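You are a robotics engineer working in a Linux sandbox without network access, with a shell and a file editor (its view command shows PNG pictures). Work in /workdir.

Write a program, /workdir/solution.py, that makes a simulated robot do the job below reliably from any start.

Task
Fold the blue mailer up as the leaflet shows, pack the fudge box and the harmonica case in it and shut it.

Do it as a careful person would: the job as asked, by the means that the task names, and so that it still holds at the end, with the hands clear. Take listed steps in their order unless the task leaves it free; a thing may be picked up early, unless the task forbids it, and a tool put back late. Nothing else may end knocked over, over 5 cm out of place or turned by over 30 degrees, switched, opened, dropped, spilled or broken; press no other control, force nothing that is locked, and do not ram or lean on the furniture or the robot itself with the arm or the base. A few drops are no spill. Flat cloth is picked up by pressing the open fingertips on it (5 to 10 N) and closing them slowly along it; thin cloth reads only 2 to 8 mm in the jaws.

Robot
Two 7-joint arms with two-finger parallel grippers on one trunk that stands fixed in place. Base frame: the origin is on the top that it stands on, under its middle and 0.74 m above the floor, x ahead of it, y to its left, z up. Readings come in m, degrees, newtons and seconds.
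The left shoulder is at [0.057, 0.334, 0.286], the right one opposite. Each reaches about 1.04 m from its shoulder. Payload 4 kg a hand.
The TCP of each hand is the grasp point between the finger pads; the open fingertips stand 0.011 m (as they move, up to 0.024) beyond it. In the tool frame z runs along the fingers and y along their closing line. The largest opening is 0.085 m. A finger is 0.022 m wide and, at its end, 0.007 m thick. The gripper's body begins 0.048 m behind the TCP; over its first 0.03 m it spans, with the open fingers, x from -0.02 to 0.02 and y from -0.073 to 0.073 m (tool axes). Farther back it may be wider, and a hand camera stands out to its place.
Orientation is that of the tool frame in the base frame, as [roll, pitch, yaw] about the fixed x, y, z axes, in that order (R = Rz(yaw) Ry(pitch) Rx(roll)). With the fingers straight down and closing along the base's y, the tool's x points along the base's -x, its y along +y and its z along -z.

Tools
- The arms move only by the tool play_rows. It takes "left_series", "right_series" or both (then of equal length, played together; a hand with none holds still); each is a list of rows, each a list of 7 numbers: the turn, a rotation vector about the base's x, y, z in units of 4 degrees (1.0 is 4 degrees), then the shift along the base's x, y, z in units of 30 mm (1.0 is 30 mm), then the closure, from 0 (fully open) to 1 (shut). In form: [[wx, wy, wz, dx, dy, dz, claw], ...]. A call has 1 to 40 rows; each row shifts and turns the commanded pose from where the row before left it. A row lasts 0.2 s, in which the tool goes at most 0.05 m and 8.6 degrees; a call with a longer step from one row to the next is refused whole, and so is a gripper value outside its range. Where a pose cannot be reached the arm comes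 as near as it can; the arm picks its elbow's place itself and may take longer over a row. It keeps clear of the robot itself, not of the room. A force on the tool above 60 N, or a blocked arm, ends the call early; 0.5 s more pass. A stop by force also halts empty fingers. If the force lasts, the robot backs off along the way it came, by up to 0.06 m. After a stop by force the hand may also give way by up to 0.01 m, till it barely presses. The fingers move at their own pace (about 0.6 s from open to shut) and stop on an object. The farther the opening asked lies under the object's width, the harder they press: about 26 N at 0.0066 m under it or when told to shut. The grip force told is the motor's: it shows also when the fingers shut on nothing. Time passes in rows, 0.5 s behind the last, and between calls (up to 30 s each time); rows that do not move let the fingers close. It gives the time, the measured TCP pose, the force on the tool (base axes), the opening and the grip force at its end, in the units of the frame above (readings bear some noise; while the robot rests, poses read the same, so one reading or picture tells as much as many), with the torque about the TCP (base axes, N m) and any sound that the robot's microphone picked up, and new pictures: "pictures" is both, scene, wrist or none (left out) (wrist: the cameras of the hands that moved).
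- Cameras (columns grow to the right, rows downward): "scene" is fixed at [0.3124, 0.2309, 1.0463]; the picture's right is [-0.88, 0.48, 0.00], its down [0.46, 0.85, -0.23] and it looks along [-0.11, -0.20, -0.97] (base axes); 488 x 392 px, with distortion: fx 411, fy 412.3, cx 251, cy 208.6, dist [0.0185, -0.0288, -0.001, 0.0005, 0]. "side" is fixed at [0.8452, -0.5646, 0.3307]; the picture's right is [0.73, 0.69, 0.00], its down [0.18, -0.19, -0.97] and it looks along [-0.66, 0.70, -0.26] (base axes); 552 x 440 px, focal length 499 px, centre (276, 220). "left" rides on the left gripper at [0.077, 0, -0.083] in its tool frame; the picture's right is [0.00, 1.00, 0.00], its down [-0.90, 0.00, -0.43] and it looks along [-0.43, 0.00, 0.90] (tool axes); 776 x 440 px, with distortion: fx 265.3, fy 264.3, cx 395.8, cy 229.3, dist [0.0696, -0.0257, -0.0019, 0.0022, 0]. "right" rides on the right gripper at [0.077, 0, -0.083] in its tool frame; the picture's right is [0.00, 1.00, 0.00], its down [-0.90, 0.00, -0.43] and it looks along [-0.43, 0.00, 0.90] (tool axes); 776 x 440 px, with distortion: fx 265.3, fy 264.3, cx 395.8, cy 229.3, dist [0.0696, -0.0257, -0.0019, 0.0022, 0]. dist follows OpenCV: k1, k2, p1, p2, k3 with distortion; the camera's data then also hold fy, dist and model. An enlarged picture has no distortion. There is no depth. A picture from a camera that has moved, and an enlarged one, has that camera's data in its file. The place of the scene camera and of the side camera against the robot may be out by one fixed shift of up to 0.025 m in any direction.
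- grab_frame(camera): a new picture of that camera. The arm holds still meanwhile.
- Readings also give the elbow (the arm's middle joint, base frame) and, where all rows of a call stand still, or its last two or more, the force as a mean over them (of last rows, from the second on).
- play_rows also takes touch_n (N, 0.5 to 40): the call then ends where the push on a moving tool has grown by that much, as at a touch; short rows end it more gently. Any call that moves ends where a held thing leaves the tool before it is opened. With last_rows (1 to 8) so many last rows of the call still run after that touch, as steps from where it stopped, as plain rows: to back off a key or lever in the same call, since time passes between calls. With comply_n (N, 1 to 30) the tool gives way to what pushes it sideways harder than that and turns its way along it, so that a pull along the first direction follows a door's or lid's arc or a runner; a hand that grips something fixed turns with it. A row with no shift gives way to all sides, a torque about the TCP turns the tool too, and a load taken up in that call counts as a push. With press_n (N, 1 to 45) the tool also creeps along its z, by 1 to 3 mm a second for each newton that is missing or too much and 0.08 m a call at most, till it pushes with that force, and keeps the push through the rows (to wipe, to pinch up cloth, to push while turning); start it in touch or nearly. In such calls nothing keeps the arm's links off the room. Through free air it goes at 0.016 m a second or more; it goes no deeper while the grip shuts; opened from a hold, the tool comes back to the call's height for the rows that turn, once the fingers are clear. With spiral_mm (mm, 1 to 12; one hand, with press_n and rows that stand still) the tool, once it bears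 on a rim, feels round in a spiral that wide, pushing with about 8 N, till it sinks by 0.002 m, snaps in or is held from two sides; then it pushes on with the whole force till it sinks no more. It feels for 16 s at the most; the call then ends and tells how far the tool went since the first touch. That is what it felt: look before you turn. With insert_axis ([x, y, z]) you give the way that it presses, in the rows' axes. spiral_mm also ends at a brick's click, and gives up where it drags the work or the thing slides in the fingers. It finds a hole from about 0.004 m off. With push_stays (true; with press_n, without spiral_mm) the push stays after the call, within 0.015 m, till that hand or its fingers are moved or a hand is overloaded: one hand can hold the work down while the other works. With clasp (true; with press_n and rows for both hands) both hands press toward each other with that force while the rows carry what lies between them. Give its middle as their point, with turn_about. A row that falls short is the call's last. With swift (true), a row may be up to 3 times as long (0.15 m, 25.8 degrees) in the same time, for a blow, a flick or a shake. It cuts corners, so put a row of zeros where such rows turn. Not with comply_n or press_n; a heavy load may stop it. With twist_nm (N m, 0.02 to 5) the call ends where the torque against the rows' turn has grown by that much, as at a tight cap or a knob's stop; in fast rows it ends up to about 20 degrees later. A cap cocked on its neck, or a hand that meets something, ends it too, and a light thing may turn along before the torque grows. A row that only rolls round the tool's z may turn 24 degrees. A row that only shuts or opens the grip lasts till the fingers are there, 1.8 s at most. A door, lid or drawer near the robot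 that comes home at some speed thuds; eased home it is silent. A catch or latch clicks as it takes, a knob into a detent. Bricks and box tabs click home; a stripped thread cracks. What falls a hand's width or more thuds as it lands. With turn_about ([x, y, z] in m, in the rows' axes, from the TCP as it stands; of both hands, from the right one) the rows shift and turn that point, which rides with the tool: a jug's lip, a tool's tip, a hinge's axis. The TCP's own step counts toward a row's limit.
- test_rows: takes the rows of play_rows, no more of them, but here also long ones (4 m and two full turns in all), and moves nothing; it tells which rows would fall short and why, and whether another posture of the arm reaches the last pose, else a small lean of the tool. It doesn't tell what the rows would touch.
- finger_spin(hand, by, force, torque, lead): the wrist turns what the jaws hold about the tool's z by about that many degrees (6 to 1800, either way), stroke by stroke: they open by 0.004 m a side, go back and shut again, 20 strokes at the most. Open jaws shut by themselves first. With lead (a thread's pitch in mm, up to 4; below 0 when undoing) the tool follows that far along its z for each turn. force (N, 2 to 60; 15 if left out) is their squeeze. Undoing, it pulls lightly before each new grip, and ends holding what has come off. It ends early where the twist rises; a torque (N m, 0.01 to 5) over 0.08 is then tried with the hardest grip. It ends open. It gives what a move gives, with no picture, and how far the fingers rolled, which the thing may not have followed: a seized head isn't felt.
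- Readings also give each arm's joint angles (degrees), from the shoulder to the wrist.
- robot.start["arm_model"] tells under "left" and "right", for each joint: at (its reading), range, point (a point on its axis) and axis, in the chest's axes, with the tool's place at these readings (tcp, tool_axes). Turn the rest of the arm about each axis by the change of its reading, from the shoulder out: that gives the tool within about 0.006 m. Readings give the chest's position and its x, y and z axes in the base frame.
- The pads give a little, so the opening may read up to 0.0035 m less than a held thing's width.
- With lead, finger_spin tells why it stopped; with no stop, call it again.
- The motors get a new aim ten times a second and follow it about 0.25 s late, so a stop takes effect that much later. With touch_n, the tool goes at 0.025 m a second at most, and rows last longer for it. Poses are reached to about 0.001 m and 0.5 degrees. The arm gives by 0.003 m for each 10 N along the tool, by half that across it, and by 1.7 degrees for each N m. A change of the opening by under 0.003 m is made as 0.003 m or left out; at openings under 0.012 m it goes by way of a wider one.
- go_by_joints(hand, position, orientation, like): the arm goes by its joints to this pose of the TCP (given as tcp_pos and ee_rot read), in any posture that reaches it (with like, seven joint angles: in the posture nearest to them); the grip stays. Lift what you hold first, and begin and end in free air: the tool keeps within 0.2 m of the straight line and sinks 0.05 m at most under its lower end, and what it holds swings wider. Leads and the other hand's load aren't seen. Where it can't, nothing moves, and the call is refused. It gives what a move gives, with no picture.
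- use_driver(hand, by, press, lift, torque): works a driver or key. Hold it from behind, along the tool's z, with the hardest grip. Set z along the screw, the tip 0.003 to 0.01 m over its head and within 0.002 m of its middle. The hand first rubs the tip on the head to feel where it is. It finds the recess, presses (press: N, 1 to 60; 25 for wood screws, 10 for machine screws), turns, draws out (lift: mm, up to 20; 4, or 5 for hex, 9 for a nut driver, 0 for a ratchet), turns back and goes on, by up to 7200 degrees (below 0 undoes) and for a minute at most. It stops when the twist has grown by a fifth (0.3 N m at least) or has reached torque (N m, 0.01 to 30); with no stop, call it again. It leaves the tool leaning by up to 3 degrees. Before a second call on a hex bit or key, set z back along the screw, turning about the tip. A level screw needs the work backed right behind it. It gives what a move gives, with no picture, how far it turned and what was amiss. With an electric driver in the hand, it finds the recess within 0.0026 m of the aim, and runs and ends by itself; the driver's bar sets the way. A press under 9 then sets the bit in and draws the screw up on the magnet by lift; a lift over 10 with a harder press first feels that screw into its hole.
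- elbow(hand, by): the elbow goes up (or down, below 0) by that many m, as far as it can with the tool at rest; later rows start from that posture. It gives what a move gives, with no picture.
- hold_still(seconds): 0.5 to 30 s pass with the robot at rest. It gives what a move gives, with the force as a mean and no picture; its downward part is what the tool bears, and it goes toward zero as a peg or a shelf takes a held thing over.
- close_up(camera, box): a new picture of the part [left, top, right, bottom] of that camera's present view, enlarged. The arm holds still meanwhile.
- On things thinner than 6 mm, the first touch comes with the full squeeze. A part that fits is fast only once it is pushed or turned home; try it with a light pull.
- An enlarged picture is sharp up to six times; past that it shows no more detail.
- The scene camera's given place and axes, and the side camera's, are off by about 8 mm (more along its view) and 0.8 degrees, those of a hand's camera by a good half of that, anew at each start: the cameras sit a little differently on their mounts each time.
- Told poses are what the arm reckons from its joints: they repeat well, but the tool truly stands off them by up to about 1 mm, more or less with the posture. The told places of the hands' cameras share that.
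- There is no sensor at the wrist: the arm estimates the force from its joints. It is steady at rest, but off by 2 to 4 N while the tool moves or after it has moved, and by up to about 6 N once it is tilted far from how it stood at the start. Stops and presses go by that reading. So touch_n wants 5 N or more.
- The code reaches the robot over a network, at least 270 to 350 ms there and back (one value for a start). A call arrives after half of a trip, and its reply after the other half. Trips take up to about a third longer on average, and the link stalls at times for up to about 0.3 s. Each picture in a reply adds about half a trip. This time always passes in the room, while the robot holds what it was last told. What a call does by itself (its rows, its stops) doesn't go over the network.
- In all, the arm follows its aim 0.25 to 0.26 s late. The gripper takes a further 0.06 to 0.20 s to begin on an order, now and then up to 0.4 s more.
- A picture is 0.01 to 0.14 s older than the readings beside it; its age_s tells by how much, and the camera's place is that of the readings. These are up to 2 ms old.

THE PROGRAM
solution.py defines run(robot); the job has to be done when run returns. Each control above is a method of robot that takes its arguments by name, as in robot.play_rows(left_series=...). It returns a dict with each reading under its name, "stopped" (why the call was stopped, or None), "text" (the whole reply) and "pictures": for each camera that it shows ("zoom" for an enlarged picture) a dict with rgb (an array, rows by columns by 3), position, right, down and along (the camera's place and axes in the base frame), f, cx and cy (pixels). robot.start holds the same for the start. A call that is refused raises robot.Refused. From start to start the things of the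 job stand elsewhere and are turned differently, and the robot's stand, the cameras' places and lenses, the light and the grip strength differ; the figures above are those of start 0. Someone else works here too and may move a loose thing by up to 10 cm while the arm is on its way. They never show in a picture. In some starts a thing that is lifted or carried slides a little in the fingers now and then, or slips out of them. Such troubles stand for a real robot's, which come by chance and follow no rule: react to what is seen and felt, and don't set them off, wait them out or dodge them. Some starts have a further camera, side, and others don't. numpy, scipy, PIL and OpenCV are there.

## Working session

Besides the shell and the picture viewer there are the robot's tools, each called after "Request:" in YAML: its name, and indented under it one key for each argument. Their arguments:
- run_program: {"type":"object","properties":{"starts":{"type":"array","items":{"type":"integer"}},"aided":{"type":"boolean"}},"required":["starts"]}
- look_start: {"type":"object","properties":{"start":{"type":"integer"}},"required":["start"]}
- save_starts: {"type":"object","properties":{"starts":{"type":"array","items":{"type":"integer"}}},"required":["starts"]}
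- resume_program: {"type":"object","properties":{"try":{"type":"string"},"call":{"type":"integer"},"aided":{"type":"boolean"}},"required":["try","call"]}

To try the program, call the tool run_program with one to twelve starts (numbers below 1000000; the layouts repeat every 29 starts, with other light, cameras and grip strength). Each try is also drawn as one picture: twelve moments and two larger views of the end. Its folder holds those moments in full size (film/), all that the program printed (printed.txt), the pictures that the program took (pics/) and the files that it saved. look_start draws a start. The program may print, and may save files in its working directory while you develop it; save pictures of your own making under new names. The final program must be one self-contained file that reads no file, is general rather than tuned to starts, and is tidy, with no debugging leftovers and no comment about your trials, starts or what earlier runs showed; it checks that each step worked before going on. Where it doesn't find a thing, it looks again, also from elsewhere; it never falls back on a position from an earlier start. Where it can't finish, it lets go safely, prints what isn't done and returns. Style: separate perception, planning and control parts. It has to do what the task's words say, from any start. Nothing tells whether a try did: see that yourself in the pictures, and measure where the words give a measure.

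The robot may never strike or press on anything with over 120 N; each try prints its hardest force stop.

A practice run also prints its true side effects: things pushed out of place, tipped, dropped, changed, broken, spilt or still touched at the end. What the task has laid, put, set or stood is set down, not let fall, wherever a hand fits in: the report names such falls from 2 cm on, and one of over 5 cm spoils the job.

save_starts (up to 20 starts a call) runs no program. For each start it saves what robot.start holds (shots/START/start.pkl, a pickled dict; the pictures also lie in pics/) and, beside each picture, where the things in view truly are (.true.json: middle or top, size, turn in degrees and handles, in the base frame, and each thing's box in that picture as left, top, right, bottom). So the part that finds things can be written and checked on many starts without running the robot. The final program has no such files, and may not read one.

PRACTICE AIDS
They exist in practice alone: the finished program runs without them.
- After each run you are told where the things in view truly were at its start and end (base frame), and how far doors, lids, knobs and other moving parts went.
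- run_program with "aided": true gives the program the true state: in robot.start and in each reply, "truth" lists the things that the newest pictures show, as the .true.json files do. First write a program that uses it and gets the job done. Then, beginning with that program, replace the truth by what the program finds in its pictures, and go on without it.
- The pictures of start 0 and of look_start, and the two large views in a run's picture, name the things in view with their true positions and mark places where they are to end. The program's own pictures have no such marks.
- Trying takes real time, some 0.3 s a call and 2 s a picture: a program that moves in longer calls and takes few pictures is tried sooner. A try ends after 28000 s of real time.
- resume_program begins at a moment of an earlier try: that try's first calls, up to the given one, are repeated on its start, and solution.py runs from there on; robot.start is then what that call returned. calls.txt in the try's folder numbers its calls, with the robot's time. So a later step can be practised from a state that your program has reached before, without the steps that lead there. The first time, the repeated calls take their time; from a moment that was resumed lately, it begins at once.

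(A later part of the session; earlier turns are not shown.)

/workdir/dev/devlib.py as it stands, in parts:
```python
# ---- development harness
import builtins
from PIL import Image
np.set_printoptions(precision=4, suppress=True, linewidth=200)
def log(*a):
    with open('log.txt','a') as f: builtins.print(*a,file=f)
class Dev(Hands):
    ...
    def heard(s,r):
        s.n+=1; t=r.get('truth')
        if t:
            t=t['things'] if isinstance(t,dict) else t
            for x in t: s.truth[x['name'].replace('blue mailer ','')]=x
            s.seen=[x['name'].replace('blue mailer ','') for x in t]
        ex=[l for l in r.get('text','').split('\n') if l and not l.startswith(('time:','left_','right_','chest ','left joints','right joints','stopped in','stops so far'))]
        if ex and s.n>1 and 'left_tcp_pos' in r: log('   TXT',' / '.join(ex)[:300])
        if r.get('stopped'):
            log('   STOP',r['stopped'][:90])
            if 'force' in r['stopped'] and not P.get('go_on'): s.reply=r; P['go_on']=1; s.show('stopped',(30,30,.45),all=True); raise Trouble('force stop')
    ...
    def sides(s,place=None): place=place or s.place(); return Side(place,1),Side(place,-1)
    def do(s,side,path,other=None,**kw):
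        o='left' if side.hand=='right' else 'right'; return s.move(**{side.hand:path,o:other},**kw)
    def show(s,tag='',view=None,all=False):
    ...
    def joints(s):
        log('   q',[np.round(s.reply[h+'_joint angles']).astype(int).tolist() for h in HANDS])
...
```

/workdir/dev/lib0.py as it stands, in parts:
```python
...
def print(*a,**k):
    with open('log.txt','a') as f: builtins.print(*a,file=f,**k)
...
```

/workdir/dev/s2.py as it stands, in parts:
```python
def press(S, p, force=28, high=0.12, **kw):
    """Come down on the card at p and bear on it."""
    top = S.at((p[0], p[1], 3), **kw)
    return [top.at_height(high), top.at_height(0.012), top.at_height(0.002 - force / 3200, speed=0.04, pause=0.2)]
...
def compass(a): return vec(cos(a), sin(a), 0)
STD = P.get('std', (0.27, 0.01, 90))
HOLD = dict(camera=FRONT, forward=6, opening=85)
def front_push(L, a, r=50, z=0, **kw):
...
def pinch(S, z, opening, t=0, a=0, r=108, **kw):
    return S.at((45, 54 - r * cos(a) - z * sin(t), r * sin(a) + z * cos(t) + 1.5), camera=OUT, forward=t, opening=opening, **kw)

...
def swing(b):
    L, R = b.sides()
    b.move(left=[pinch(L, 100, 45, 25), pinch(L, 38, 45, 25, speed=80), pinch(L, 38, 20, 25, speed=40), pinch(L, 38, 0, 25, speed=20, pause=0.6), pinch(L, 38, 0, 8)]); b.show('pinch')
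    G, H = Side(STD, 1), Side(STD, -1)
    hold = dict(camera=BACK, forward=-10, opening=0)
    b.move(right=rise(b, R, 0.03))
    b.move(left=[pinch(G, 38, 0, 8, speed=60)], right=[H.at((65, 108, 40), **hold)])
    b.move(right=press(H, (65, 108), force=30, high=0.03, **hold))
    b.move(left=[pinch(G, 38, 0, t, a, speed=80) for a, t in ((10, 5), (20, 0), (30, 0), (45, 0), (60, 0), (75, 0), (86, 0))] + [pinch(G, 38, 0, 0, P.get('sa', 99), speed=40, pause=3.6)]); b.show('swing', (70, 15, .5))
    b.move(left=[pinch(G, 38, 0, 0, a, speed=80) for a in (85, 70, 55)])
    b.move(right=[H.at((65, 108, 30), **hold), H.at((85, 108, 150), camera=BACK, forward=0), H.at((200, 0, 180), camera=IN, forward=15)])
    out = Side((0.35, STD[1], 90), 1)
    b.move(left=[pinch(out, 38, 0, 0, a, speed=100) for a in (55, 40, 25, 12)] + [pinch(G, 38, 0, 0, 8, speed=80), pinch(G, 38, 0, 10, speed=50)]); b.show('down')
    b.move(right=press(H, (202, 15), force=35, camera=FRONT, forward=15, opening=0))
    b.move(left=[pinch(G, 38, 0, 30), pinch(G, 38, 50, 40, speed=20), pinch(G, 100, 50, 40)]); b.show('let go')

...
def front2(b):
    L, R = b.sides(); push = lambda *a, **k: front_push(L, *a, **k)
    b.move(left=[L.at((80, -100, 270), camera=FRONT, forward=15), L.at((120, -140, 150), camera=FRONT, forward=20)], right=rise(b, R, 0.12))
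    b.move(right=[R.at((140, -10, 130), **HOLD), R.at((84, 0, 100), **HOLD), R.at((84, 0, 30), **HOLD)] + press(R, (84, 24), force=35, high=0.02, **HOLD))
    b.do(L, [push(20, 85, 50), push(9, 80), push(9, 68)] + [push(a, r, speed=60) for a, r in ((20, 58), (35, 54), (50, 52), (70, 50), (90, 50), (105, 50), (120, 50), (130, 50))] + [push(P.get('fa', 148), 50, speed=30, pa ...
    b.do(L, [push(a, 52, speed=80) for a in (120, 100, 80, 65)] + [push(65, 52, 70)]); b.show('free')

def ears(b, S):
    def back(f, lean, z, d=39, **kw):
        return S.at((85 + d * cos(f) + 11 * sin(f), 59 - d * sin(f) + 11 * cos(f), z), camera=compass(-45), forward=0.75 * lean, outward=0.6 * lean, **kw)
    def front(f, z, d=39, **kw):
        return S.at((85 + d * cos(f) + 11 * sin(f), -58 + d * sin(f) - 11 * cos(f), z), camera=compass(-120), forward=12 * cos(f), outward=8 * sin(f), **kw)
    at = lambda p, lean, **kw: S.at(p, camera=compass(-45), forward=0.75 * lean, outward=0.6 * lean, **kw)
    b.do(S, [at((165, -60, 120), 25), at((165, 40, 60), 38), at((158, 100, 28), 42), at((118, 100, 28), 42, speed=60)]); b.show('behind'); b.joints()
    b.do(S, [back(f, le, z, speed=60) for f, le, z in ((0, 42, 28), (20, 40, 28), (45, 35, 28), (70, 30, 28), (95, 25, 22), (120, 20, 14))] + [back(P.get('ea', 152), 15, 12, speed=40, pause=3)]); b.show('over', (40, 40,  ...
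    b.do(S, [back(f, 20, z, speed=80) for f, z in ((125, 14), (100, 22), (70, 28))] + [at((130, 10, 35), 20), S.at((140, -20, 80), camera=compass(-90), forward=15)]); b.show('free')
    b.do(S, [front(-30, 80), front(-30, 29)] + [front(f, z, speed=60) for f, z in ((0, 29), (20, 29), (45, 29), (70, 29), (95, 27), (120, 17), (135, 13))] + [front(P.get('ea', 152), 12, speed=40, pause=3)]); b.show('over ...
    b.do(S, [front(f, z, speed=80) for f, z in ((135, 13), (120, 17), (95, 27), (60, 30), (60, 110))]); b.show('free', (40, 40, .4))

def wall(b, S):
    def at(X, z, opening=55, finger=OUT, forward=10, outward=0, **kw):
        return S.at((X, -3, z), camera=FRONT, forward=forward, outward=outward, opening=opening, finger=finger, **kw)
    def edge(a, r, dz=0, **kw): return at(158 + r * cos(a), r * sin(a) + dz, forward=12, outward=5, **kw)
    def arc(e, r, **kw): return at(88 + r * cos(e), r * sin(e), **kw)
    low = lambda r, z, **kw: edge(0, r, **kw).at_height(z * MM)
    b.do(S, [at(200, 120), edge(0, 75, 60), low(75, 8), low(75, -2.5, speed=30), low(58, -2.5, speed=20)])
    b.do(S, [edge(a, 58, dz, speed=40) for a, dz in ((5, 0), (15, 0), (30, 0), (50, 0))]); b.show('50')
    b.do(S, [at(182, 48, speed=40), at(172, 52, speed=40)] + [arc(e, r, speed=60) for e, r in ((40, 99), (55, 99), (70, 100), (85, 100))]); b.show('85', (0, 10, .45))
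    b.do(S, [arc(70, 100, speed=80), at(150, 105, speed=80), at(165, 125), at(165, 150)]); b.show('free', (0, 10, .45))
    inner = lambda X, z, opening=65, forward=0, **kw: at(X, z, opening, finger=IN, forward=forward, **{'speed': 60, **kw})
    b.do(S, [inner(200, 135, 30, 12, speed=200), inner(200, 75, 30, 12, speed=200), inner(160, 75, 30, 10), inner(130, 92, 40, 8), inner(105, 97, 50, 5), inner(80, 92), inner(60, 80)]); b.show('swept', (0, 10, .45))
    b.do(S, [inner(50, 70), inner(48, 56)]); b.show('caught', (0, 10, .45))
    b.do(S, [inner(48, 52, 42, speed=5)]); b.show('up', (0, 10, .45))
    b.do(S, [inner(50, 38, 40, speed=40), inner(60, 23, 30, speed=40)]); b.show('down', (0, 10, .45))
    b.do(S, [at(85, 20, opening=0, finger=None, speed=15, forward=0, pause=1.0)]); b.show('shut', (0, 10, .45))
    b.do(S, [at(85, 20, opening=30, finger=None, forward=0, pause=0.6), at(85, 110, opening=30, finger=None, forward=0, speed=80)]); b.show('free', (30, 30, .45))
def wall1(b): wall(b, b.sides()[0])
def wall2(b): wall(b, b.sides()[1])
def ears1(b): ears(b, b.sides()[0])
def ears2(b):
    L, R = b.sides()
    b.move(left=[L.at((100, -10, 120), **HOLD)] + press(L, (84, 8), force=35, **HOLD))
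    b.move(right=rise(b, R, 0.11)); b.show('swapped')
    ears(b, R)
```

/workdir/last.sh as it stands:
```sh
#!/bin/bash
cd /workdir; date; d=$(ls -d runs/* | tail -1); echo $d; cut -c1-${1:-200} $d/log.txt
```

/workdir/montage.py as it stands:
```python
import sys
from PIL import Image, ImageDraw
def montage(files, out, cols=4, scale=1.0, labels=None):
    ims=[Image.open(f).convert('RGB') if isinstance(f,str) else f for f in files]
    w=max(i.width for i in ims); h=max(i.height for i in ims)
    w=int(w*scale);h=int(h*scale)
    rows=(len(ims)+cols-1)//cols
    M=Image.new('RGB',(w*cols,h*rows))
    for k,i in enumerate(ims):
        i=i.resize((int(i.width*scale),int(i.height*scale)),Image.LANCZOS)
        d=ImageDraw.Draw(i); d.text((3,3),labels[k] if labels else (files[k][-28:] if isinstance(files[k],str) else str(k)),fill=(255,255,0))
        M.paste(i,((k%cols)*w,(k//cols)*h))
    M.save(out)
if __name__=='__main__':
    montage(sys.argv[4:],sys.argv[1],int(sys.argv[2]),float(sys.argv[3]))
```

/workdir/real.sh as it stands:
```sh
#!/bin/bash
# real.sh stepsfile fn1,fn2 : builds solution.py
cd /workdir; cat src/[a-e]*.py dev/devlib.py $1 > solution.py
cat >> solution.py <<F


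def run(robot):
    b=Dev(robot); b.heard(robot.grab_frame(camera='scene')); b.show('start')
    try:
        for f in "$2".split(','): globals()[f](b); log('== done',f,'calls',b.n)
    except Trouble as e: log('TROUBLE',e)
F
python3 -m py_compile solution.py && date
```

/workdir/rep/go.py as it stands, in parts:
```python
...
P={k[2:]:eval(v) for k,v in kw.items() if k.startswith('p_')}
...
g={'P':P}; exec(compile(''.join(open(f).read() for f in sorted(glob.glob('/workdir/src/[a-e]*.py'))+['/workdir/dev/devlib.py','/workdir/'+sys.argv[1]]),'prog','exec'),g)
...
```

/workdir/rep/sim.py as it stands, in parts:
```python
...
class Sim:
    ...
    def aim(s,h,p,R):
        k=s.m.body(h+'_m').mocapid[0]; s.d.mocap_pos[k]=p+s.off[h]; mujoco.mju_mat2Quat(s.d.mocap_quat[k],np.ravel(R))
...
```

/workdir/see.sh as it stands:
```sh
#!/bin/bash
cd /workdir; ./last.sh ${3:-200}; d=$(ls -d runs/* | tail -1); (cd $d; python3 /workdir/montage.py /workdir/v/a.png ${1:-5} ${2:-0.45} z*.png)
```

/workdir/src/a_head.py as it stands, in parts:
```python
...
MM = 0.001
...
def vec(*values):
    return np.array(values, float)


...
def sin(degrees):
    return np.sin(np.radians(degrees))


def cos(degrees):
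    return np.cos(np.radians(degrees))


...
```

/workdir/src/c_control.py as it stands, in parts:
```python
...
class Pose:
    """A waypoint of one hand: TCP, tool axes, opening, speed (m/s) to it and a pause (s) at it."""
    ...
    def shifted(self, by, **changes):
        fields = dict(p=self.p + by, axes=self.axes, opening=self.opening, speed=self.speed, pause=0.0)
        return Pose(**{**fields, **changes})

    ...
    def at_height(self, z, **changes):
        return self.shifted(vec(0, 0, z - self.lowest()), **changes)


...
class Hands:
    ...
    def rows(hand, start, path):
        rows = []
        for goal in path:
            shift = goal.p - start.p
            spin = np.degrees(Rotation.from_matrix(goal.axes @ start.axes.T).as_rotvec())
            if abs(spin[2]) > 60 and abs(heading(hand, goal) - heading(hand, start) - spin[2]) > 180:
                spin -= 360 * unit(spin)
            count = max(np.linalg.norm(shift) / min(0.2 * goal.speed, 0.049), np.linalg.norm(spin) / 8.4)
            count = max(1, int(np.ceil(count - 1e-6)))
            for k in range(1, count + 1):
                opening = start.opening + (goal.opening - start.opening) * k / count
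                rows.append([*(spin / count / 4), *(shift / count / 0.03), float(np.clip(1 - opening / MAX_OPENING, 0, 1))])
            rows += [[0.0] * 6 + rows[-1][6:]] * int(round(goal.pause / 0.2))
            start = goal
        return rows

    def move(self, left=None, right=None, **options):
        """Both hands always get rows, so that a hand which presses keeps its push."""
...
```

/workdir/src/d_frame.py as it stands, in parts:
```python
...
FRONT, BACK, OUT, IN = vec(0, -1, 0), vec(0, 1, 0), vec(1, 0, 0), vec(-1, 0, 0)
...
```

View /workdir/v/a.png

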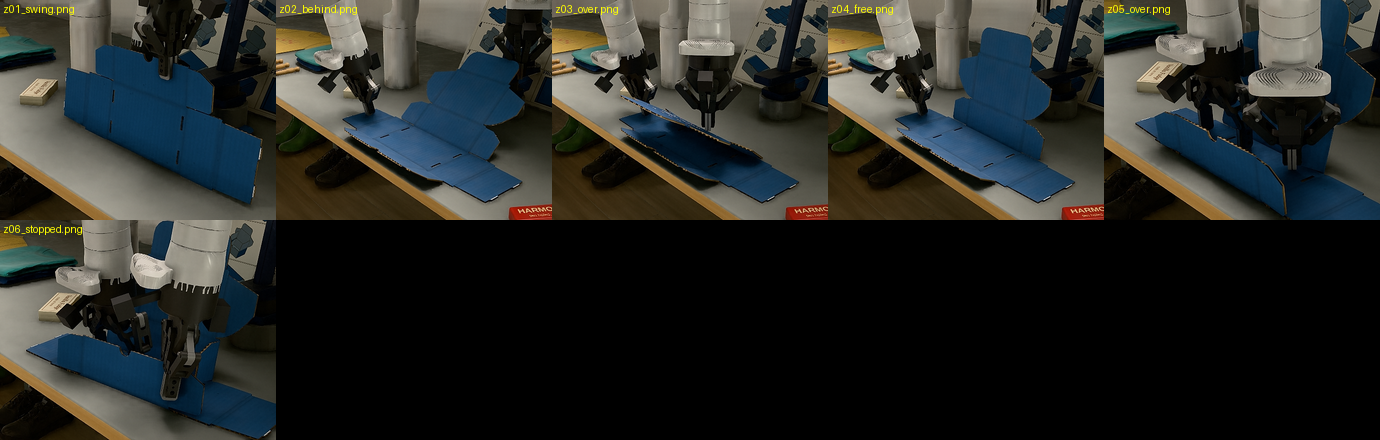

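```bash
cd /workdir && python3 - <<'E'
s=open('dev/s2.py').read()
a=s.index("def ears(b, S):"); e=s.index("def wall(b, S)")
new='''def back_ear(b, S):
    at = lambda p, lean, **kw: S.at(p, camera=compass(-45), forward=0.75 * lean, outward=0.6 * lean, **kw)
    def back(f, lean, z, d=39, **kw): return at((85 + d * cos(f) + 11 * sin(f), 59 - d * sin(f) + 11 * cos(f), z), lean, **kw)
    b.do(S, [at((165, -60, 120), 25), at((165, 40, 60), 38), at((158, 100, 28), 42), at((118, 100, 28), 42, speed=60)]); b.show('behind')
    b.do(S, [back(f, le, z, speed=60) for f, le, z in ((0, 42, 28), (20, 40, 28), (45, 35, 28), (70, 30, 28), (95, 25, 22), (120, 20, 16))] + [back(P.get('ea', 148), 15, 10, speed=40, pause=3)]); b.show('over', (40, 40, .4))
    b.do(S, [back(f, le, 10, speed=80) for f, le in ((125, 18), (100, 22), (70, 30))] + [at((130, 10, 35), 25), S.at((140, -20, 80), camera=compass(-90), forward=15)]); b.show('free')
def front_ear(b, S):
    def front(f, z=9, d=39, **kw):
        return S.at((85 + d * cos(f) + 11 * sin(f), -56 + d * sin(f) - 11 * cos(f), z), camera=compass(90 + max(f, 10)), forward=14 * cos(f) if f < 90 else 8 * cos(f), outward=8 * sin(max(f, 0)), **kw)
    b.do(S, [S.at((140, -70, 85), camera=IN, forward=14), front(-30, 80), front(-30)] + [front(f, speed=60) for f in (0, 20, 45)]); b.show('45', (70, 20, .4)); b.joints()
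    b.do(S, [front(f, speed=60) for f in (70, 95, 120, 135)] + [front(P.get('ea', 148), speed=40, pause=3)]); b.show('over', (40, 40, .4))
    b.do(S, [front(f, speed=80) for f in (135, 120, 95, 65)] + [front(65, 110)]); b.show('free', (40, 40, .4))
def ears(b, S): back_ear(b, S); front_ear(b, S)
def fe1(b): front_ear(b, b.sides()[0])
def be1(b): back_ear(b, b.sides()[0])

'''
s=s[:a]+new+s[e:]
open('dev/s2.py','w').write(s)
E
python3 rep/go.py dev/s2.py fn=ears1 load=k3 save=k4 cols=5 "p_span=('FW','BW')"; python3 rep/go.py dev/s2.py fn=wall1 load=k4 save=k5 cols=4 | grep -v '^   '; tail -8 runs/032_start12/calls.txt
```

```text
behind t=105 M=271,9,2/89/0  l[0,0,0] r[-1,1,21]
       r:pad->base=18 r:pad+>LOW=16 | !  | FW:-0..82 BW:-0..72
over t=112 M=271,9,2/89/0 BW=76 lid=-0 RBE=154 l[1,1,2] r[0,0,31]
       r:pad->base=18 r:pad+>LOW=16 l:pad+>RBE=4 r:plug>LLW=2 l:pad->RBE=3 | !  | BW:71..78
free t=116 M=271,9,2/89/0 BW=73 RBE=89 l[0,0,0] r[0,0,31]
       r:pad->base=18 l:pad->RBE=2 r:pad+>LOW=16 l:pad+>RBE=1 | !  | 
45 t=122 M=271,9,2/90/0 FW=91 RFE=44 l[1,2,1] r[0,0,32]
       r:pad->base=18 r:pad+>LOW=16 l:link+>RFE=2 l:pad+>RFE=1 | !  | FW:81..91
   q [[-12, 56, -63, 124, 57, 45, 48], [34, 41, -21, 127, 26, 20, -77]]
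over t=129 M=271,9,2/90/0 BW=71 FW=67 RBE=87 RFE=145 l[-1,2,0] r[0,-1,29]
       r:pad->base=18 l:link+>RFE=3 r:pad+>LOW=16 l:link->RFE=5 l:knuckle+>RBE=1 l:pad+>RFE=1 l:pad->RFE=3 | ! hand-hand=0 | FW:67..92
free t=132 M=271,9,2/90/0 RBE=71 RFE=84 l[0,0,0] r[0,0,29]
       r:pad->base=18 l:pad->RFE=3 r:pad+>LOW=16 l:knuckle+>RBE=0 l:link->RFE=1 | !  | 
wall 5s
50 t=141 M=271,8,2/89/0 RIW=30 RWT=16 l[2,13,9] r[0,-1,29]
85 t=144 M=272,8,2/89/0 RBE=73 RIW=56 ROW=53 RWT=20 l[2,2,2] r[0,-1,30]
free t=146 M=272,9,2/89/0 RIW=31 ROW=23 RWT=5 l[0,0,0] r[0,-1,32]
swept t=151 M=272,9,2/89/0 BW=70 RBE=89 RFE=89 RIW=58 ROW=88 RWT=22 l[3,1,4] r[0,-1,29]
caught t=152 M=272,9,2/89/0 RBE=97 RFE=96 RIW=60 ROW=92 RWT=53 l[-1,0,4] r[0,-1,31]
up t=155 M=272,9,2/89/0 FW=68 RBE=90 RFE=89 ROW=89 RWT=60 l[-1,0,4] r[0,-1,31]
down t=157 M=272,9,2/89/0 RIW=84 RWT=72 l[0,0,4] r[0,-1,31]
shut t=160 M=271,9,2/90/0 RIW=92 RWT=88 l[-4,1,8] r[0,0,31]
free t=162 M=271,9,2/90/0 RIW=90 RWT=86 l[0,0,0] r[0,0,30]
wall 5s
44 116.2 s play_rows
45 116.5 s grab_frame
46 123.9 s play_rows
47 124.1 s close_up
48 127.8 s play_rows
49 128.1 s grab_frame
50 133.0 s play_rows
51 133.3 s close_up
```

```bash
cd /workdir && python3 - <<'E'
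s=open('dev/s2.py').read()
s=s.replace("forward=14 * cos(f) if f < 90 else 8 * cos(f), outward=8 * sin(max(f, 0)), **kw)","forward=(24 if f < 90 else 16) * cos(f), outward=18 * sin(max(f, 0)), **kw)")
s=s.replace("def ears(b, S): back_ear(b, S); front_ear(b, S)","def ears(b, S): front_ear(b, S); back_ear(b, S)")
s=s.replace("b.do(S, [S.at((140, -70, 85), camera=IN, forward=14), front(-30, 80)","b.do(S, [S.at((140, -90, 90), camera=IN, forward=20), front(-30, 80)")
s=s.replace("HOLD = dict(camera=FRONT, forward=6, opening=85)","HOLD = dict(camera=FRONT, forward=6, opening=60)")
s=s.replace("R.at((84, 0, 100), **HOLD), R.at((84, 0, 30), **HOLD)] + press(R, (84, 24)","R.at((95, 0, 100), **HOLD), R.at((95, 0, 30), **HOLD)] + press(R, (95, 24)")
s=s.replace("at((165, -60, 120), 25), at((165, 40, 60), 38)","at((150, -20, 110), 25), at((165, 40, 60), 38)")
s=s.replace("S.at((140, -20, 80), camera=compass(-90), forward=15)]); b.show('free')","at((140, 0, 100), 15)]); b.show('free')")
a=s.index("def ears2(b):")
s=s[:a]+'''def ears2(b):
    L, R = b.sides()
    b.move(left=[L.at((95, 0, 100), **HOLD), L.at((95, 0, 30), **HOLD)] + press(L, (95, 24), force=35, high=0.02, **HOLD))
    b.move(right=[R.at((95, 20, 20), **HOLD), R.at((95, 0, 30), **HOLD), R.at((95, 0, 100), **HOLD)]); b.show('swapped')
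    ears(b, R)
def swap3(b):
    L, R = b.sides(); g = lambda z, w, **k: R.at((85, 0, z), camera=FRONT, forward=0, opening=w, **k)
    b.move(right=[g(100, 30), g(30, 30, speed=80), g(30, 0, speed=10, pause=0.8)])
    b.move(left=[L.at((95, 20, 20), **HOLD), L.at((95, 0, 30), **HOLD), L.at((95, 0, 100), **HOLD)], right=[g(25, 0, speed=30)]); b.show('swapped')
'''
open('dev/s2.py','w').write(s)
E
python3 rep/go.py dev/s2.py fn=swing,back load=k1 save=k2 cols=4 | tail -2;python3 rep/go.py dev/s2.py fn=front2,ears1,ears2 load=k2 save=k4 cols=5 "p_span=('FW','BW')"; python3 rep/go.py dev/s2.py fn=wall2,swap3,wall1 load=k4 save=k5 cols=6 | grep -v '^   '
```

```text
       l:pad+>lid=5 r:pad+>LIW=26 r:pad->LIW=22 l:pad+>tuck=2 | !  | 
wall 12s
over t=99 M=270,9,2/90/0 BW=72 FW=139 LFE=-2 LIW=2 LLW=2 LWT=2 RFE=-5 l[1,0,18] r[-2,0,34]
       r:pad+>LIW=17 r:pad->LIW=19 r:pad->base=20 r:pad+>LOW=17 l:pad+>FW=13 l:pad->FW=9 | !  | FW:-0..140 BW:-0..74
free t=101 M=270,9,2/90/0 FW=81 RFE=-2 l[0,0,0] r[-1,0,32]
       r:pad->base=20 l:pad+>FW=11 l:pad->FW=5 r:pad+>LOW=17 | !  | FW:81..139
45 t=108 M=270,9,2/90/0 BW=70 FW=79 RFE=44 l[2,1,-2] r[-1,0,31]
       r:pad->base=20 r:pad+>LOW=17 l:pad+>RFE=3 l:pad->RFE=0 | !  | 
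   q [[-22, 66, -71, 121, 56, 51, 54], [32, 39, -22, 128, 26, 20, -76]]
over t=115 M=270,9,2/90/0 FW=72 RFE=147 l[-2,1,2] r[0,0,34]
       r:pad->base=19 l:pad+>RFE=3 r:pad+>LOW=16 l:pad->RFE=2 | ! left j4=1 | FW:72..81
free t=118 M=270,9,2/90/0 FW=67 RFE=85 l[0,0,0] r[0,0,33]
       r:pad->base=20 l:pad+>RFE=2 l:pad->RFE=2 r:pad+>LOW=17 | ! left j4=1 | FW:67..72
behind t=125 M=270,9,2/90/0  l[0,0,0] r[0,0,34]
       r:pad->base=20 r:pad+>LOW=17 | !  | 
over t=132 M=270,8,2/90/0 BW=75 FW=72 LLW=-1 RBE=153 RFE=83 l[1,1,2] r[0,0,34]
       r:pad->base=20 r:pad+>LOW=17 l:pad+>RBE=4 r:plug>LLW=1 l:knuckle+>RFE=2 l:pad->RBE=3 | !  | FW:67..72 BW:69..80
free t=134 M=270,8,2/90/0 BW=72 RBE=89 RFE=70 l[0,0,0] r[0,0,34]
       r:pad->base=21 l:pad->RBE=2 r:pad+>LOW=17 l:pad+>RBE=1 l:knuckle+>RFE=1 | !  | 
swapped t=140 M=270,8,2/90/0 BW=69 l[0,0,32] r[0,0,0]
       r:pad->base=21 r:pad+>LOW=23 l:pad+>base=18 l:pad->ROW=18 | !  | 
45 t=147 M=270,9,2/90/0 FW=83 LFE=43 l[0,0,32] r[2,-1,0]
       l:pad+>base=18 l:pad->ROW=18 r:link+>LFE=1 r:pad->LFE=3 | !  | FW:71..83
   q [[30, 39, -21, 131, 28, 19, -74], [-20, 66, -71, 120, 56, 50, 52]]
over t=153 M=270,9,2/90/0 FW=74 LFE=148 l[0,0,32] r[-1,-2,-1]
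       l:pad+>base=18 r:pad->LFE=3 l:pad->ROW=17 r:pad+>LFE=2 | ! right j4=4 | FW:74..84
free t=157 M=270,9,2/90/0 LFE=86 l[0,0,34] r[0,0,0]
       l:pad+>base=18 r:pad+>LFE=2 r:pad->LFE=1 l:pad->ROW=17 | ! right j4=4 | 
behind t=163 M=270,9,2/90/0 BW=68 lid=-0 l[0,0,32] r[0,0,0]
       l:pad+>base=18 l:pad->ROW=17 | !  | 
over t=170 M=270,9,2/90/0 BW=73 FW=77 LBE=152 LFE=83 l[0,1,32] r[1,-2,0]
       l:pad+>base=18 l:pad->ROW=17 r:pad->LBE=3 l:plug>RLW=1 r:knuckle->LFE=2 r:pad+>LBE=4 | !  | BW:68..79
free t=173 M=270,9,2/90/0 BW=71 FW=73 LBE=88 LFE=70 l[0,0,32] r[0,0,0]
       l:pad+>base=18 r:pad+>LBE=2 l:pad->ROW=17 r:pad->LBE=1 r:heel->LFE=0 r:knuckle->LFE=1 | !  | 
wall 14s
50 t=179 M=270,10,2/90/0 LIW=32 LWT=14 l[0,2,33] r[0,-12,8]
85 t=183 M=270,10,2/90/0 LFE=75 LIW=57 LOW=53 LWT=20 l[0,2,35] r[-2,-2,3]
free t=185 M=270,10,2/90/0 LIW=31 LOW=25 LWT=5 l[0,1,33] r[0,0,0]
swept t=189 M=270,9,2/90/0 LFE=88 LIW=59 LOW=86 LWT=22 l[0,1,33] r[0,0,4]
caught t=191 M=270,9,2/90/0 LBE=93 LFE=92 LOW=91 LWT=52 l[0,1,33] r[-1,0,4]
up t=194 M=270,9,1/90/0 LBE=90 LFE=89 LOW=89 LWT=60 l[1,0,25] r[4,0,2]
down t=196 M=270,9,2/90/0 LIW=86 LWT=70 l[0,1,32] r[1,0,-2]
shut t=198 M=270,9,2/90/0 LIW=92 LWT=88 lid=-2 l[0,1,32] r[1,1,12]
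free t=201 M=270,9,2/90/0 LIW=90 LWT=86 l[0,1,34] r[0,0,0]
swapped t=206 M=269,10,2/90/0 BW=69 LIW=92 LWT=88 l[0,0,0] r[0,-2,16]
50 t=212 M=269,7,2/90/0 RIW=28 RWT=16 l[1,12,7] r[0,-5,16]
85 t=215 M=269,7,2/90/0 BW=68 FW=75 RFE=75 RIW=57 ROW=50 RWT=21 l[0,2,1] r[0,-3,12]
free t=217 M=269,8,2/90/0 RIW=31 ROW=22 RWT=5 l[0,0,0] r[0,-8,14]
swept t=222 M=269,8,2/90/0 FW=77 RFE=88 RIW=60 RLW=-1 ROW=85 RWT=23 l[0,0,4] r[0,-2,13]
caught t=223 M=269,8,2/90/0 RBE=90 RFE=90 ROW=90 RWT=53 l[0,0,5] r[0,-4,17]
up t=226 M=269,8,2/90/0 RWT=61 l[0,0,4] r[0,-3,11]
down t=228 M=269,9,2/90/0 RBE=89 RIW=79 ROW=88 RWT=77 l[0,-1,4] r[0,-2,8]
shut t=231 M=269,9,2/90/0 BW=66 RIW=92 RWT=89 l[0,-1,9] r[0,-2,8]
free t=233 M=268,10,2/90/0 ROW=90 l[0,0,0] r[0,0,3]
wall 15s
```

```bash
cd /workdir && cat >> dev/s2.py <<'E'
def rehold(b):
    L, R = b.sides(); b.aim['left'].opening = 0
    b.move(right=[R.at((84, 22, 20), camera=FRONT, forward=6, opening=85)] + press(R, (95, 24), force=35, high=0.02, **HOLD))
E
./real.sh dev/s2.py rehold,ears1,wall1
```

```text
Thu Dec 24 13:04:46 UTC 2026
```

Request:
resume_program:
  try: "032_start12"
  call: 43
  aided: true

```text
start 12: the program ran to its end; ended at 186 s after 35 calls; force stops 0; side effects: gift box is still touched; gift box left side is still touched; picture: runs/033_start12/film.png
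truly, at the start (base frame, m): blue mailer middle [0.217, -0.021, 0.002], turned 88.0 degrees; fudge box middle [0.185, -0.355, 0.011], turned 39.0 degrees; blue mailer inside top [0.213, -0.021, 0.003], turned 88.0 degrees; harmonica case middle [0.286, 0.326, 0.011], turned 147.0 degrees; blue mailer left front ear middle [0.299, -0.132, 0.002], turned to -0.0 degrees (shut 90.0, open 0.0); blue mailer right front ear middle [0.305, 0.085, 0.002], turned to -0.0 degrees (shut 90.0, open 0.0); blue mailer left inner wall middle [0.212, -0.213, 0.002], turned to 0.0 degrees (shut 90.0, open 0.0); blue mailer left wall top middle [0.213, -0.178, 0.002], turned to 0.0 degrees (shut 90.0, open 0.0); blue mailer right inner wall middle [0.223, 0.171, 0.002], turned to 0.0 degrees (shut 90.0, open 0.0); blue mailer right wall top middle [0.222, 0.136, 0.002], turned to 0.0 degrees (shut 90.0, open 0.0); blue mailer right outer wall middle [0.221, 0.1, 0.002], turned to -0.0 degrees (shut 90.0, open 0.0); blue mailer front wall middle [0.303, -0.024, 0.002], turned to 0.0 degrees (shut 90.0, open 0.0); blue mailer left outer wall middle [0.214, -0.142, 0.002], turned to -0.0 degrees (shut 90.0, open 0.0); blue mailer right back ear middle [0.135, 0.09, 0.002], turned to 0.0 degrees (shut 90.0, open 0.0); blue mailer left back ear middle [0.129, -0.127, 0.002], turned to 0.0 degrees (shut 90.0, open 0.0)
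truly, at the end (base frame, m): blue mailer middle [0.274, 0.01, 0.002], turned 90.0 degrees; fudge box middle [0.185, -0.355, 0.011], turned 39.0 degrees; blue mailer inside top [0.27, 0.01, 0.003], turned 90.0 degrees; harmonica case middle [0.286, 0.326, 0.011], turned 147.0 degrees; blue mailer left outer wall middle [0.274, -0.111, 0.001], turned to -0.1 degrees (shut 90.0, open 0.0); blue mailer left back ear middle [0.212, -0.099, 0.031], turned to -1.2 degrees (shut 90.0, open 0.0); blue mailer left wall top middle [0.274, -0.147, 0.001], turned to 1.1 degrees (shut 90.0, open 0.0); blue mailer left front ear middle [0.337, -0.099, 0.031], turned to -5.1 degrees (shut 90.0, open 0.0); blue mailer right lid wing middle [0.189, 0.11, 0.115], turned to 0.1 degrees (shut 90.0, open 0.0); blue mailer left inner wall middle [0.274, -0.182, 0.002], turned to 0.5 degrees (shut 90.0, open 0.0); blue mailer back wall middle [0.211, 0.009, 0.033], turned to 75.4 degrees (shut 90.0, open 0.0); blue mailer right back ear middle [0.235, 0.095, 0.038], turned to 88.6 degrees (shut 90.0, open 0.0); blue mailer right front ear middle [0.312, 0.104, 0.037], turned to 68.2 degrees (shut 90.0, open 0.0); blue mailer left lid wing middle [0.19, -0.092, 0.115], turned to 0.0 degrees (shut 90.0, open 0.0); blue mailer lid middle [0.189, 0.009, 0.115], turned to -0.9 degrees (shut 90.0, open 0.0); blue mailer front wall middle [0.335, 0.01, 0.033], turned to 77.3 degrees (shut 90.0, open 0.0)
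truly, parts that move: blue mailer left front ear turns from 90 (shut) to 0 (open) degrees: -0 at the start, -18 to -0 on the way, -5.1 at the end; blue mailer right front ear turns from 90 (shut) to 0 (open) degrees: -0 at the start, -18 to 149.8 on the way, 68.2 at the end; blue mailer left inner wall turns from 90 (shut) to 0 (open) degrees: 0 at the start, 0 to 0.6 on the way, 0.5 at the end; blue mailer left wall top turns from 90 (shut) to 0 (open) degrees: 0 at the start, -0.6 to 1.1 on the way, 1.1 at the end; blue mailer right inner wall turns from 90 (shut) to 0 (open) degrees: 0 at the start, 0 to 39.6 on the way, 37.8 at the end; blue mailer right wall top turns from 90 (shut) to 0 (open) degrees: 0 at the start, -1 to 7.4 on the way, -1 at the end; blue mailer right outer wall turns from 90 (shut) to 0 (open) degrees: -0 at the start, -0.1 to 0.8 on the way, 0.3 at the end; blue mailer front wall turns from 90 (shut) to 0 (open) degrees: 0 at the start, -6.1 to 143.1 on the way, 77.3 at the end
```

```bash
cd /workdir && ./see.sh 5 0.5
```

```text
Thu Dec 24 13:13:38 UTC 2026
runs/033_start12
start t=112 M=273,9,2/90/0 BW=79 FW=82 LFE=-5 RFE=-5 l[2,-1,0] r[-3,-2,28]
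== done rehold calls 4
45 t=123 M=273,9,2/90/0 RFE=46 l[4,0,-1] r[-9,-2,55]
   q [[-16, 54, -54, 121, 38, 37, 72], [29, 39, -26, 128, 31, 24, -80]]
over t=130 M=273,9,2/90/0 FW=76 RFE=150 l[0,0,-2] r[-9,-2,55]
free t=135 M=273,9,2/90/0 RFE=86 l[2,-2,-1] r[-8,-2,55]
behind t=142 M=273,10,2/90/0  l[3,0,1] r[-8,-2,54]
over t=149 M=273,10,2/90/0 BW=76 FW=78 RBE=155 l[3,0,0] r[-8,-2,54]
free t=152 M=273,10,2/90/0 RBE=89 RFE=68 l[2,-1,-1] r[-8,-2,55]
== done ears1 calls 16
50 t=159 M=273,10,2/90/0 RIW=40 RWT=7 l[2,12,10] r[-8,-2,54]
85 t=164 M=273,10,2/90/0  l[1,0,0] r[-8,-2,54]
free t=166 M=273,10,2/90/0  l[1,-1,-2] r[-8,-2,54]
swept t=171 M=273,10,2/90/0 RWT=-1 l[0,0,-1] r[-8,-2,54]
caught t=173 M=273,10,2/90/0  l[0,0,0] r[-7,-2,54]
up t=177 M=274,10,2/90/0  l[1,-1,-1] r[-7,-2,54]
down t=179 M=274,10,2/90/0  l[1,-1,0] r[-8,-2,54]
shut t=182 M=274,10,2/90/0 RBE=91 RIW=38 l[2,-4,1] r[-7,-2,54]
free t=186 M=274,10,2/90/0 RBE=89 l[0,-1,-2] r[-7,-2,54]
== done wall1 calls 35
```

View /workdir/v/a.png

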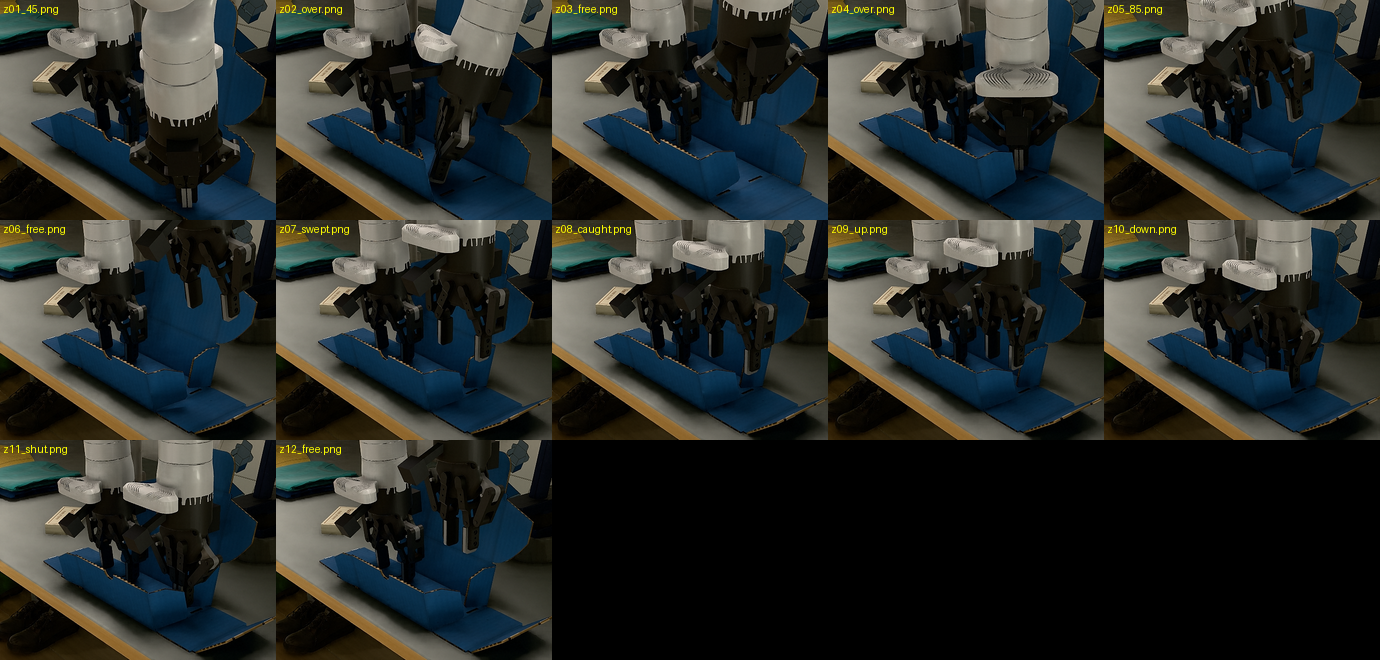

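```bash
cd /workdir && python3 - <<'E'
s=open('dev/s2.py').read()
a=s.index("def wall(b, S):"); e=s.index("def wall1(b)")
new='''def wall(b, S):
    def at(X, z, opening=55, finger=OUT, forward=10, outward=0, **kw):
        return S.at((X, -3, z), camera=FRONT, forward=forward, outward=outward, opening=opening, finger=finger, **kw)
    def edge(a, r, dz=0, **kw): return at(158 + r * cos(a), r * sin(a) + dz, forward=12, outward=5, **kw)
    def held(o, opening=0, **kw): return at(88.2 + 71.5 * cos(o), 44 + 71.5 * sin(o), opening, None, **kw)
    low = lambda r, z, **kw: edge(0, r, **kw).at_height(z * MM)
    b.do(S, [at(200, 120), edge(0, 75, 60), low(75, 8), low(75, -2.5, speed=30), low(58, -2.5, speed=20)])
    b.do(S, [edge(a, 58, dz, speed=40) for a, dz in ((5, 0), (15, 0), (30, 0), (50, 0))]); b.show('50')
    b.do(S, [at(182, 46, speed=40), at(162, 44, speed=40)]); b.show('90', (0, 10, .45))
    b.do(S, [at(162, 44, 10, speed=1), held(0, speed=5, pause=0.6)]); b.show('pinched')
    b.do(S, [held(o, speed=60) for o in (15, 30, 45, 60, 75)] + [held(89, speed=40, pause=2)]); b.show('raised', (0, 10, .45))
    b.do(S, [held(70, speed=80), held(55, speed=80), held(55, 30, pause=0.4), at(140, 130, 30, None, speed=80)]); b.show('free', (0, 10, .45))
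    inner = lambda X, z, opening=65, forward=0, **kw: at(X, z, opening, finger=IN, forward=forward, **{'speed': 60, **kw})
    b.do(S, [inner(180, 135, 30, 12, speed=200), inner(180, 92, 30, 12, speed=200), inner(140, 95, 40, 8), inner(105, 102, 55, 5), inner(80, 97), inner(62, 82)]); b.show('swept', (0, 10, .45))
    b.do(S, [inner(59, 70), inner(58, 56)]); b.show('caught', (0, 10, .45))
    b.do(S, [inner(58, 52, 32, speed=3)]); b.show('up', (0, 10, .45))
    b.do(S, [inner(58, 38, 32, speed=40), inner(60, 25, 30, speed=40)]); b.show('down', (0, 10, .45))
    b.do(S, [at(85, 22, opening=0, finger=None, speed=15, forward=0, pause=1.0)]); b.show('shut', (0, 10, .45))
    b.do(S, [at(85, 22, opening=30, finger=None, forward=0, pause=0.6), at(85, 110, opening=30, finger=None, forward=0, speed=80)]); b.show('free', (30, 30, .45))
'''
s=s[:a]+new+s[e:]
s+='''
def ease(b):
    b.aim['left'].opening = 0; b.aim['right'].opening = 0.06
    b.move(right=[b.aim['right'].shifted(vec(0, 0, -0.004))]); b.show('eased')
'''
open('dev/s2.py','w').write(s)
E
python3 rep/go.py dev/s2.py fn=front2,ears1 load=k2 save=k4 >/dev/null; python3 rep/go.py dev/s2.py fn=wall1 load=k4 cols=5; sed -n 44,62p runs/033_start12/calls.txt; grep -n "opening" src/c_control.py | head -3
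```

```text
50 t=141 M=270,7,2/90/0 RIW=31 RWT=15 l[2,12,8] r[0,-1,32]
       r:pad->base=20 r:pad+>LOW=17 l:pad->table=19 l:pad->RIW=15 | !  | 
90 t=143 M=271,7,2/90/0 RIW=63 ROW=5 RWT=18 l[0,2,2] r[0,-1,34]
       r:pad->base=20 l:pad->RIW=15 r:pad+>LOW=17 | !  | 
pinched t=170 M=271,6,2/90/0 BW=68 lid=-0 RIW=60 ROW=14 RWT=15 l[-2,-6,-2] r[0,2,34]
       r:pad->base=24 l:pad->RIW=11 r:pad+>LOW=17 l:heel->RIW=12 l:pad+>RIW=27 l:heel+>RIW=12 | !  | 
raised t=176 M=271,6,10/90/5 LOW=5 RFE=86 RIW=8 ROW=80 RWT=-4 l[-2,3,-9] r[0,-1,36]
       r:pad->base=34 l:heel+>RIW=13 l:pad+>RIW=25 l:heel->RIW=14 l:pad->RIW=22 r:pad+>LOW=16 | !  | 
free t=178 M=271,6,2/90/0 LOW=0 RIW=28 ROW=42 RWT=4 l[0,0,0] r[0,0,35]
       r:pad->base=33 l:heel+>RIW=11 l:pad+>RIW=22 l:heel->RIW=12 l:pad->RIW=21 r:pad+>LOW=30 | !  | 
swept t=182 M=271,6,2/90/0 RFE=88 RIW=59 ROW=85 RWT=20 l[-1,0,5] r[0,0,33]
       r:pad->base=20 r:pad+>LOW=17 l:pad+>RIW=5 | !  | 
caught t=183 M=271,6,2/90/0 RWT=63 l[-1,0,5] r[0,0,33]
       r:pad->base=20 l:pad+>RIW=5 r:pad+>LOW=19 | !  | 
up t=190 M=271,5,2/90/0 RIW=62 ROW=87 RWT=67 l[3,0,4] r[0,0,32]
       r:pad->base=23 l:pad+>RIW=6 r:pad+>LOW=16 l:pad->ROW=6 | !  | 
down t=191 M=270,5,2/90/0 RIW=84 ROW=88 RWT=72 l[0,-2,4] r[0,0,34]
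       r:pad->base=19 l:pad->ROW=4 l:pad+>RIW=5 r:pad+>LOW=19 | !  | 
   TXT sound: click
shut t=194 M=270,6,2/90/0 RFE=89 RIW=93 RWT=88 l[-2,-4,7] r[0,1,33]
       r:pad->base=19 l:pad+>RIW=14 r:pad+>LOW=16 l:heel->ROW=12 l:pad->ROW=13 l:heel+>RIW=14 | !  | 
free t=197 M=270,5,2/90/0 RIW=90 RWT=86 l[0,0,0] r[0,2,27]
       r:pad->base=20 l:heel->ROW=12 l:pad->ROW=11 l:heel+>RIW=14 l:pad+>RIW=13 r:pad+>LOW=17 | !  | 
wall 11s
44 112.8 s grab_frame
45 113.2 s grab_frame
46 116.2 s play_rows
47 123.2 s play_rows
48 123.4 s grab_frame
49 123.9 s close_up
50 130.5 s play_rows
51 130.8 s close_up
52 134.8 s play_rows
53 135.1 s close_up
54 141.7 s play_rows
55 142.0 s grab_frame
56 149.1 s play_rows
57 149.4 s close_up
58 152.4 s play_rows
59 152.6 s grab_frame
60 157.0 s play_rows
61 159.4 s play_rows
62 159.6 s grab_frame
8:def tip_reach(opening):
9:    """How far the fingertips stand beyond the TCP at this opening."""
10:    return -0.033 + np.sqrt(0.0575 ** 2 - (opening / 2 - 0.0055) ** 2)
```

```bash
cd /workdir && python3 - <<'E'
s=open('src/c_control.py').read()
s=s.replace("count = max(np.linalg.norm(shift) / min(0.2 * goal.speed, 0.049), np.linalg.norm(spin) / 8.4)","count = max(np.linalg.norm(shift) / min(0.2 * goal.speed, 0.049), np.linalg.norm(spin) / 8.4,\n                        abs(goal.opening - start.opening) / min(0.2 * goal.speed, 0.03))")
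open('src/c_control.py','w').write(s)
s=open('dev/s2.py').read()
s=s.replace("44 + 71.5 * sin(o)","44 + 64 * sin(o)")
s=s.replace("at(162, 44, 10, speed=1), held(0, speed=5, pause=0.6)","at(162, 44, 14, speed=40), held(0, speed=40, pause=0.8)")
s=s.replace("inner(58, 52, 32, speed=3)","inner(58, 52, 32, speed=30)")
s=s.replace("pinch(L, 38, 20, 25, speed=40), pinch(L, 38, 0, 25, speed=20, pause=0.6)","pinch(L, 38, 20, 25, speed=60), pinch(L, 38, 0, 25, speed=50, pause=0.6)").replace("pinch(G, 38, 50, 40, speed=20)","pinch(G, 38, 50, 40, speed=60)").replace("g(30, 0, speed=10, pause=0.8)","g(30, 0, speed=50, pause=0.8)")
s=s.replace("shifted(vec(0, 0, -0.004))","shifted(vec(0, 0, -0.009))")
a=s.index("def ease(b):")
s=s[:a]+'''def ease(b):
    b.aim['left'].opening = 0; b.aim['right'].opening = 0.06
    b.move(right=[b.aim['right'].shifted(vec(0, 0, 0.008))]); b.show('eased'); b.aim['right'].p[2] -= 0.018
'''
s=s.replace("for f, le in ((125, 18), (100, 22), (70, 30))]","for f, le, z in ((130, 18, 16), (115, 20, 28), (95, 22, 32), (70, 25, 32))]").replace("[back(f, le, 10, speed=80) for","[back(f, le, z, speed=80) for").replace("(70, 30, 28), (95, 25, 22), (120, 20, 16))","(70, 30, 31), (95, 22, 31), (115, 20, 28), (130, 18, 17))")
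open('dev/s2.py','w').write(s)
s=open('dev/devlib.py').read()
s=s.replace("        s.n+=1; t=r.get('truth')","""        s.n+=1; t=r.get('truth')
        if not s.sim and 'time' in r:
            if s.n==1 and r['time']>1 and AIMS:
                k=min(AIMS,key=lambda x:abs(x-r['time']))
                if abs(k-r['time'])<0.1: s.aim={h:Pose(np.array(a[0]),np.array(a[1]),a[2]) for h,a in AIMS[k].items()}; log('aims restored')
            with open('aims.txt','a') as f: builtins.print({r['time']:{h:(a.p.tolist(),a.axes.tolist(),float(a.opening)) for h,a in s.aim.items()}},file=f)""")
s=s.replace("import builtins","import builtins\nAIMS=globals().get('AIMS')")
open('dev/devlib.py','w').write(s)
s=open('real.sh').read()
s=s.replace("cat src/[a-e]*.py dev/devlib.py $1 > solution.py","""cat src/[a-e]*.py > solution.py
if [ -n "$3" ]; then python3 - $3 $4 >> solution.py <<'G'
import sys
t=[float(l.split()[1]) for l in open(f'runs/{sys.argv[1]}/calls.txt') if l.split()[0]==sys.argv[2]][0]
A={}
for l in open(f'runs/{sys.argv[1]}/aims.txt'): A.update({k:v for k,v in eval(l).items() if abs(k-t)<0.1})
print('AIMS=',A)
G
fi
cat dev/devlib.py $1 >> solution.py""")
open('real.sh','w').write(s)
E
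python3 rep/go.py dev/s2.py fn=front2,ears1 load=k2 save=k4 | grep -v '^    '; python3 rep/go.py dev/s2.py fn=wall1 load=k4 cols=5| grep -v '^    '; ./real.sh dev/s2.py ease,wall1
```

```text
over t=99 M=270,9,2/90/0 BW=72 FW=139 LFE=-2 LIW=2 LLW=2 LWT=2 RFE=-5 l[1,0,18] r[-2,0,34]
free t=101 M=270,9,2/90/0 FW=81 RFE=-2 l[0,0,0] r[-1,0,32]
45 t=108 M=270,9,2/90/0 BW=70 FW=79 RFE=44 l[2,1,-2] r[-1,0,31]
   q [[-22, 66, -71, 121, 56, 51, 54], [32, 39, -22, 128, 26, 20, -76]]
over t=115 M=270,9,2/90/0 FW=72 RFE=147 l[-2,1,2] r[0,0,34]
free t=118 M=270,9,2/90/0 FW=67 RFE=85 l[0,0,0] r[0,0,33]
behind t=125 M=270,9,2/90/0  l[0,0,0] r[0,0,34]
over t=132 M=270,8,2/90/0 BW=75 LLW=-1 RBE=153 l[2,1,2] r[0,0,32]
free t=135 M=270,8,2/90/0 BW=67 RBE=89 l[0,0,0] r[0,0,34]
wall 8s
50 t=141 M=270,7,2/90/0 RIW=31 RWT=15 l[0,12,8] r[0,-1,33]
90 t=143 M=271,7,2/90/0 BW=68 RIW=63 ROW=5 RWT=18 l[0,2,2] r[0,-1,34]
pinched t=146 M=271,7,2/90/0 ROW=10 l[-2,-6,-1] r[0,1,32]
raised t=152 M=270,8,4/90/2 BW=67 LOW=2 lid=-0 RFE=88 RIW=7 ROW=86 RWT=-3 l[-2,3,-3] r[0,0,32]
free t=154 M=270,8,2/90/0 LOW=0 RFE=85 RIW=27 ROW=45 RWT=4 l[0,0,0] r[0,0,35]
swept t=158 M=270,7,2/90/0 RFE=89 RIW=56 ROW=87 RWT=20 l[-3,0,5] r[0,0,35]
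caught t=160 M=270,7,2/90/0 RWT=63 l[2,0,5] r[0,0,31]
up t=162 M=270,7,2/90/0 RIW=60 RWT=67 l[-1,1,7] r[0,0,34]
down t=163 M=270,7,2/90/0 RIW=81 RWT=74 l[1,0,3] r[0,0,32]
   TXT sound: click
shut t=167 M=270,7,2/90/0 RIW=92 ROW=90 RWT=88 l[-4,0,-3] r[0,1,34]
free t=170 M=270,7,2/90/0 RIW=90 RWT=86 l[0,0,0] r[0,0,32]
wall 6s
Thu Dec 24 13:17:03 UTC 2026
```

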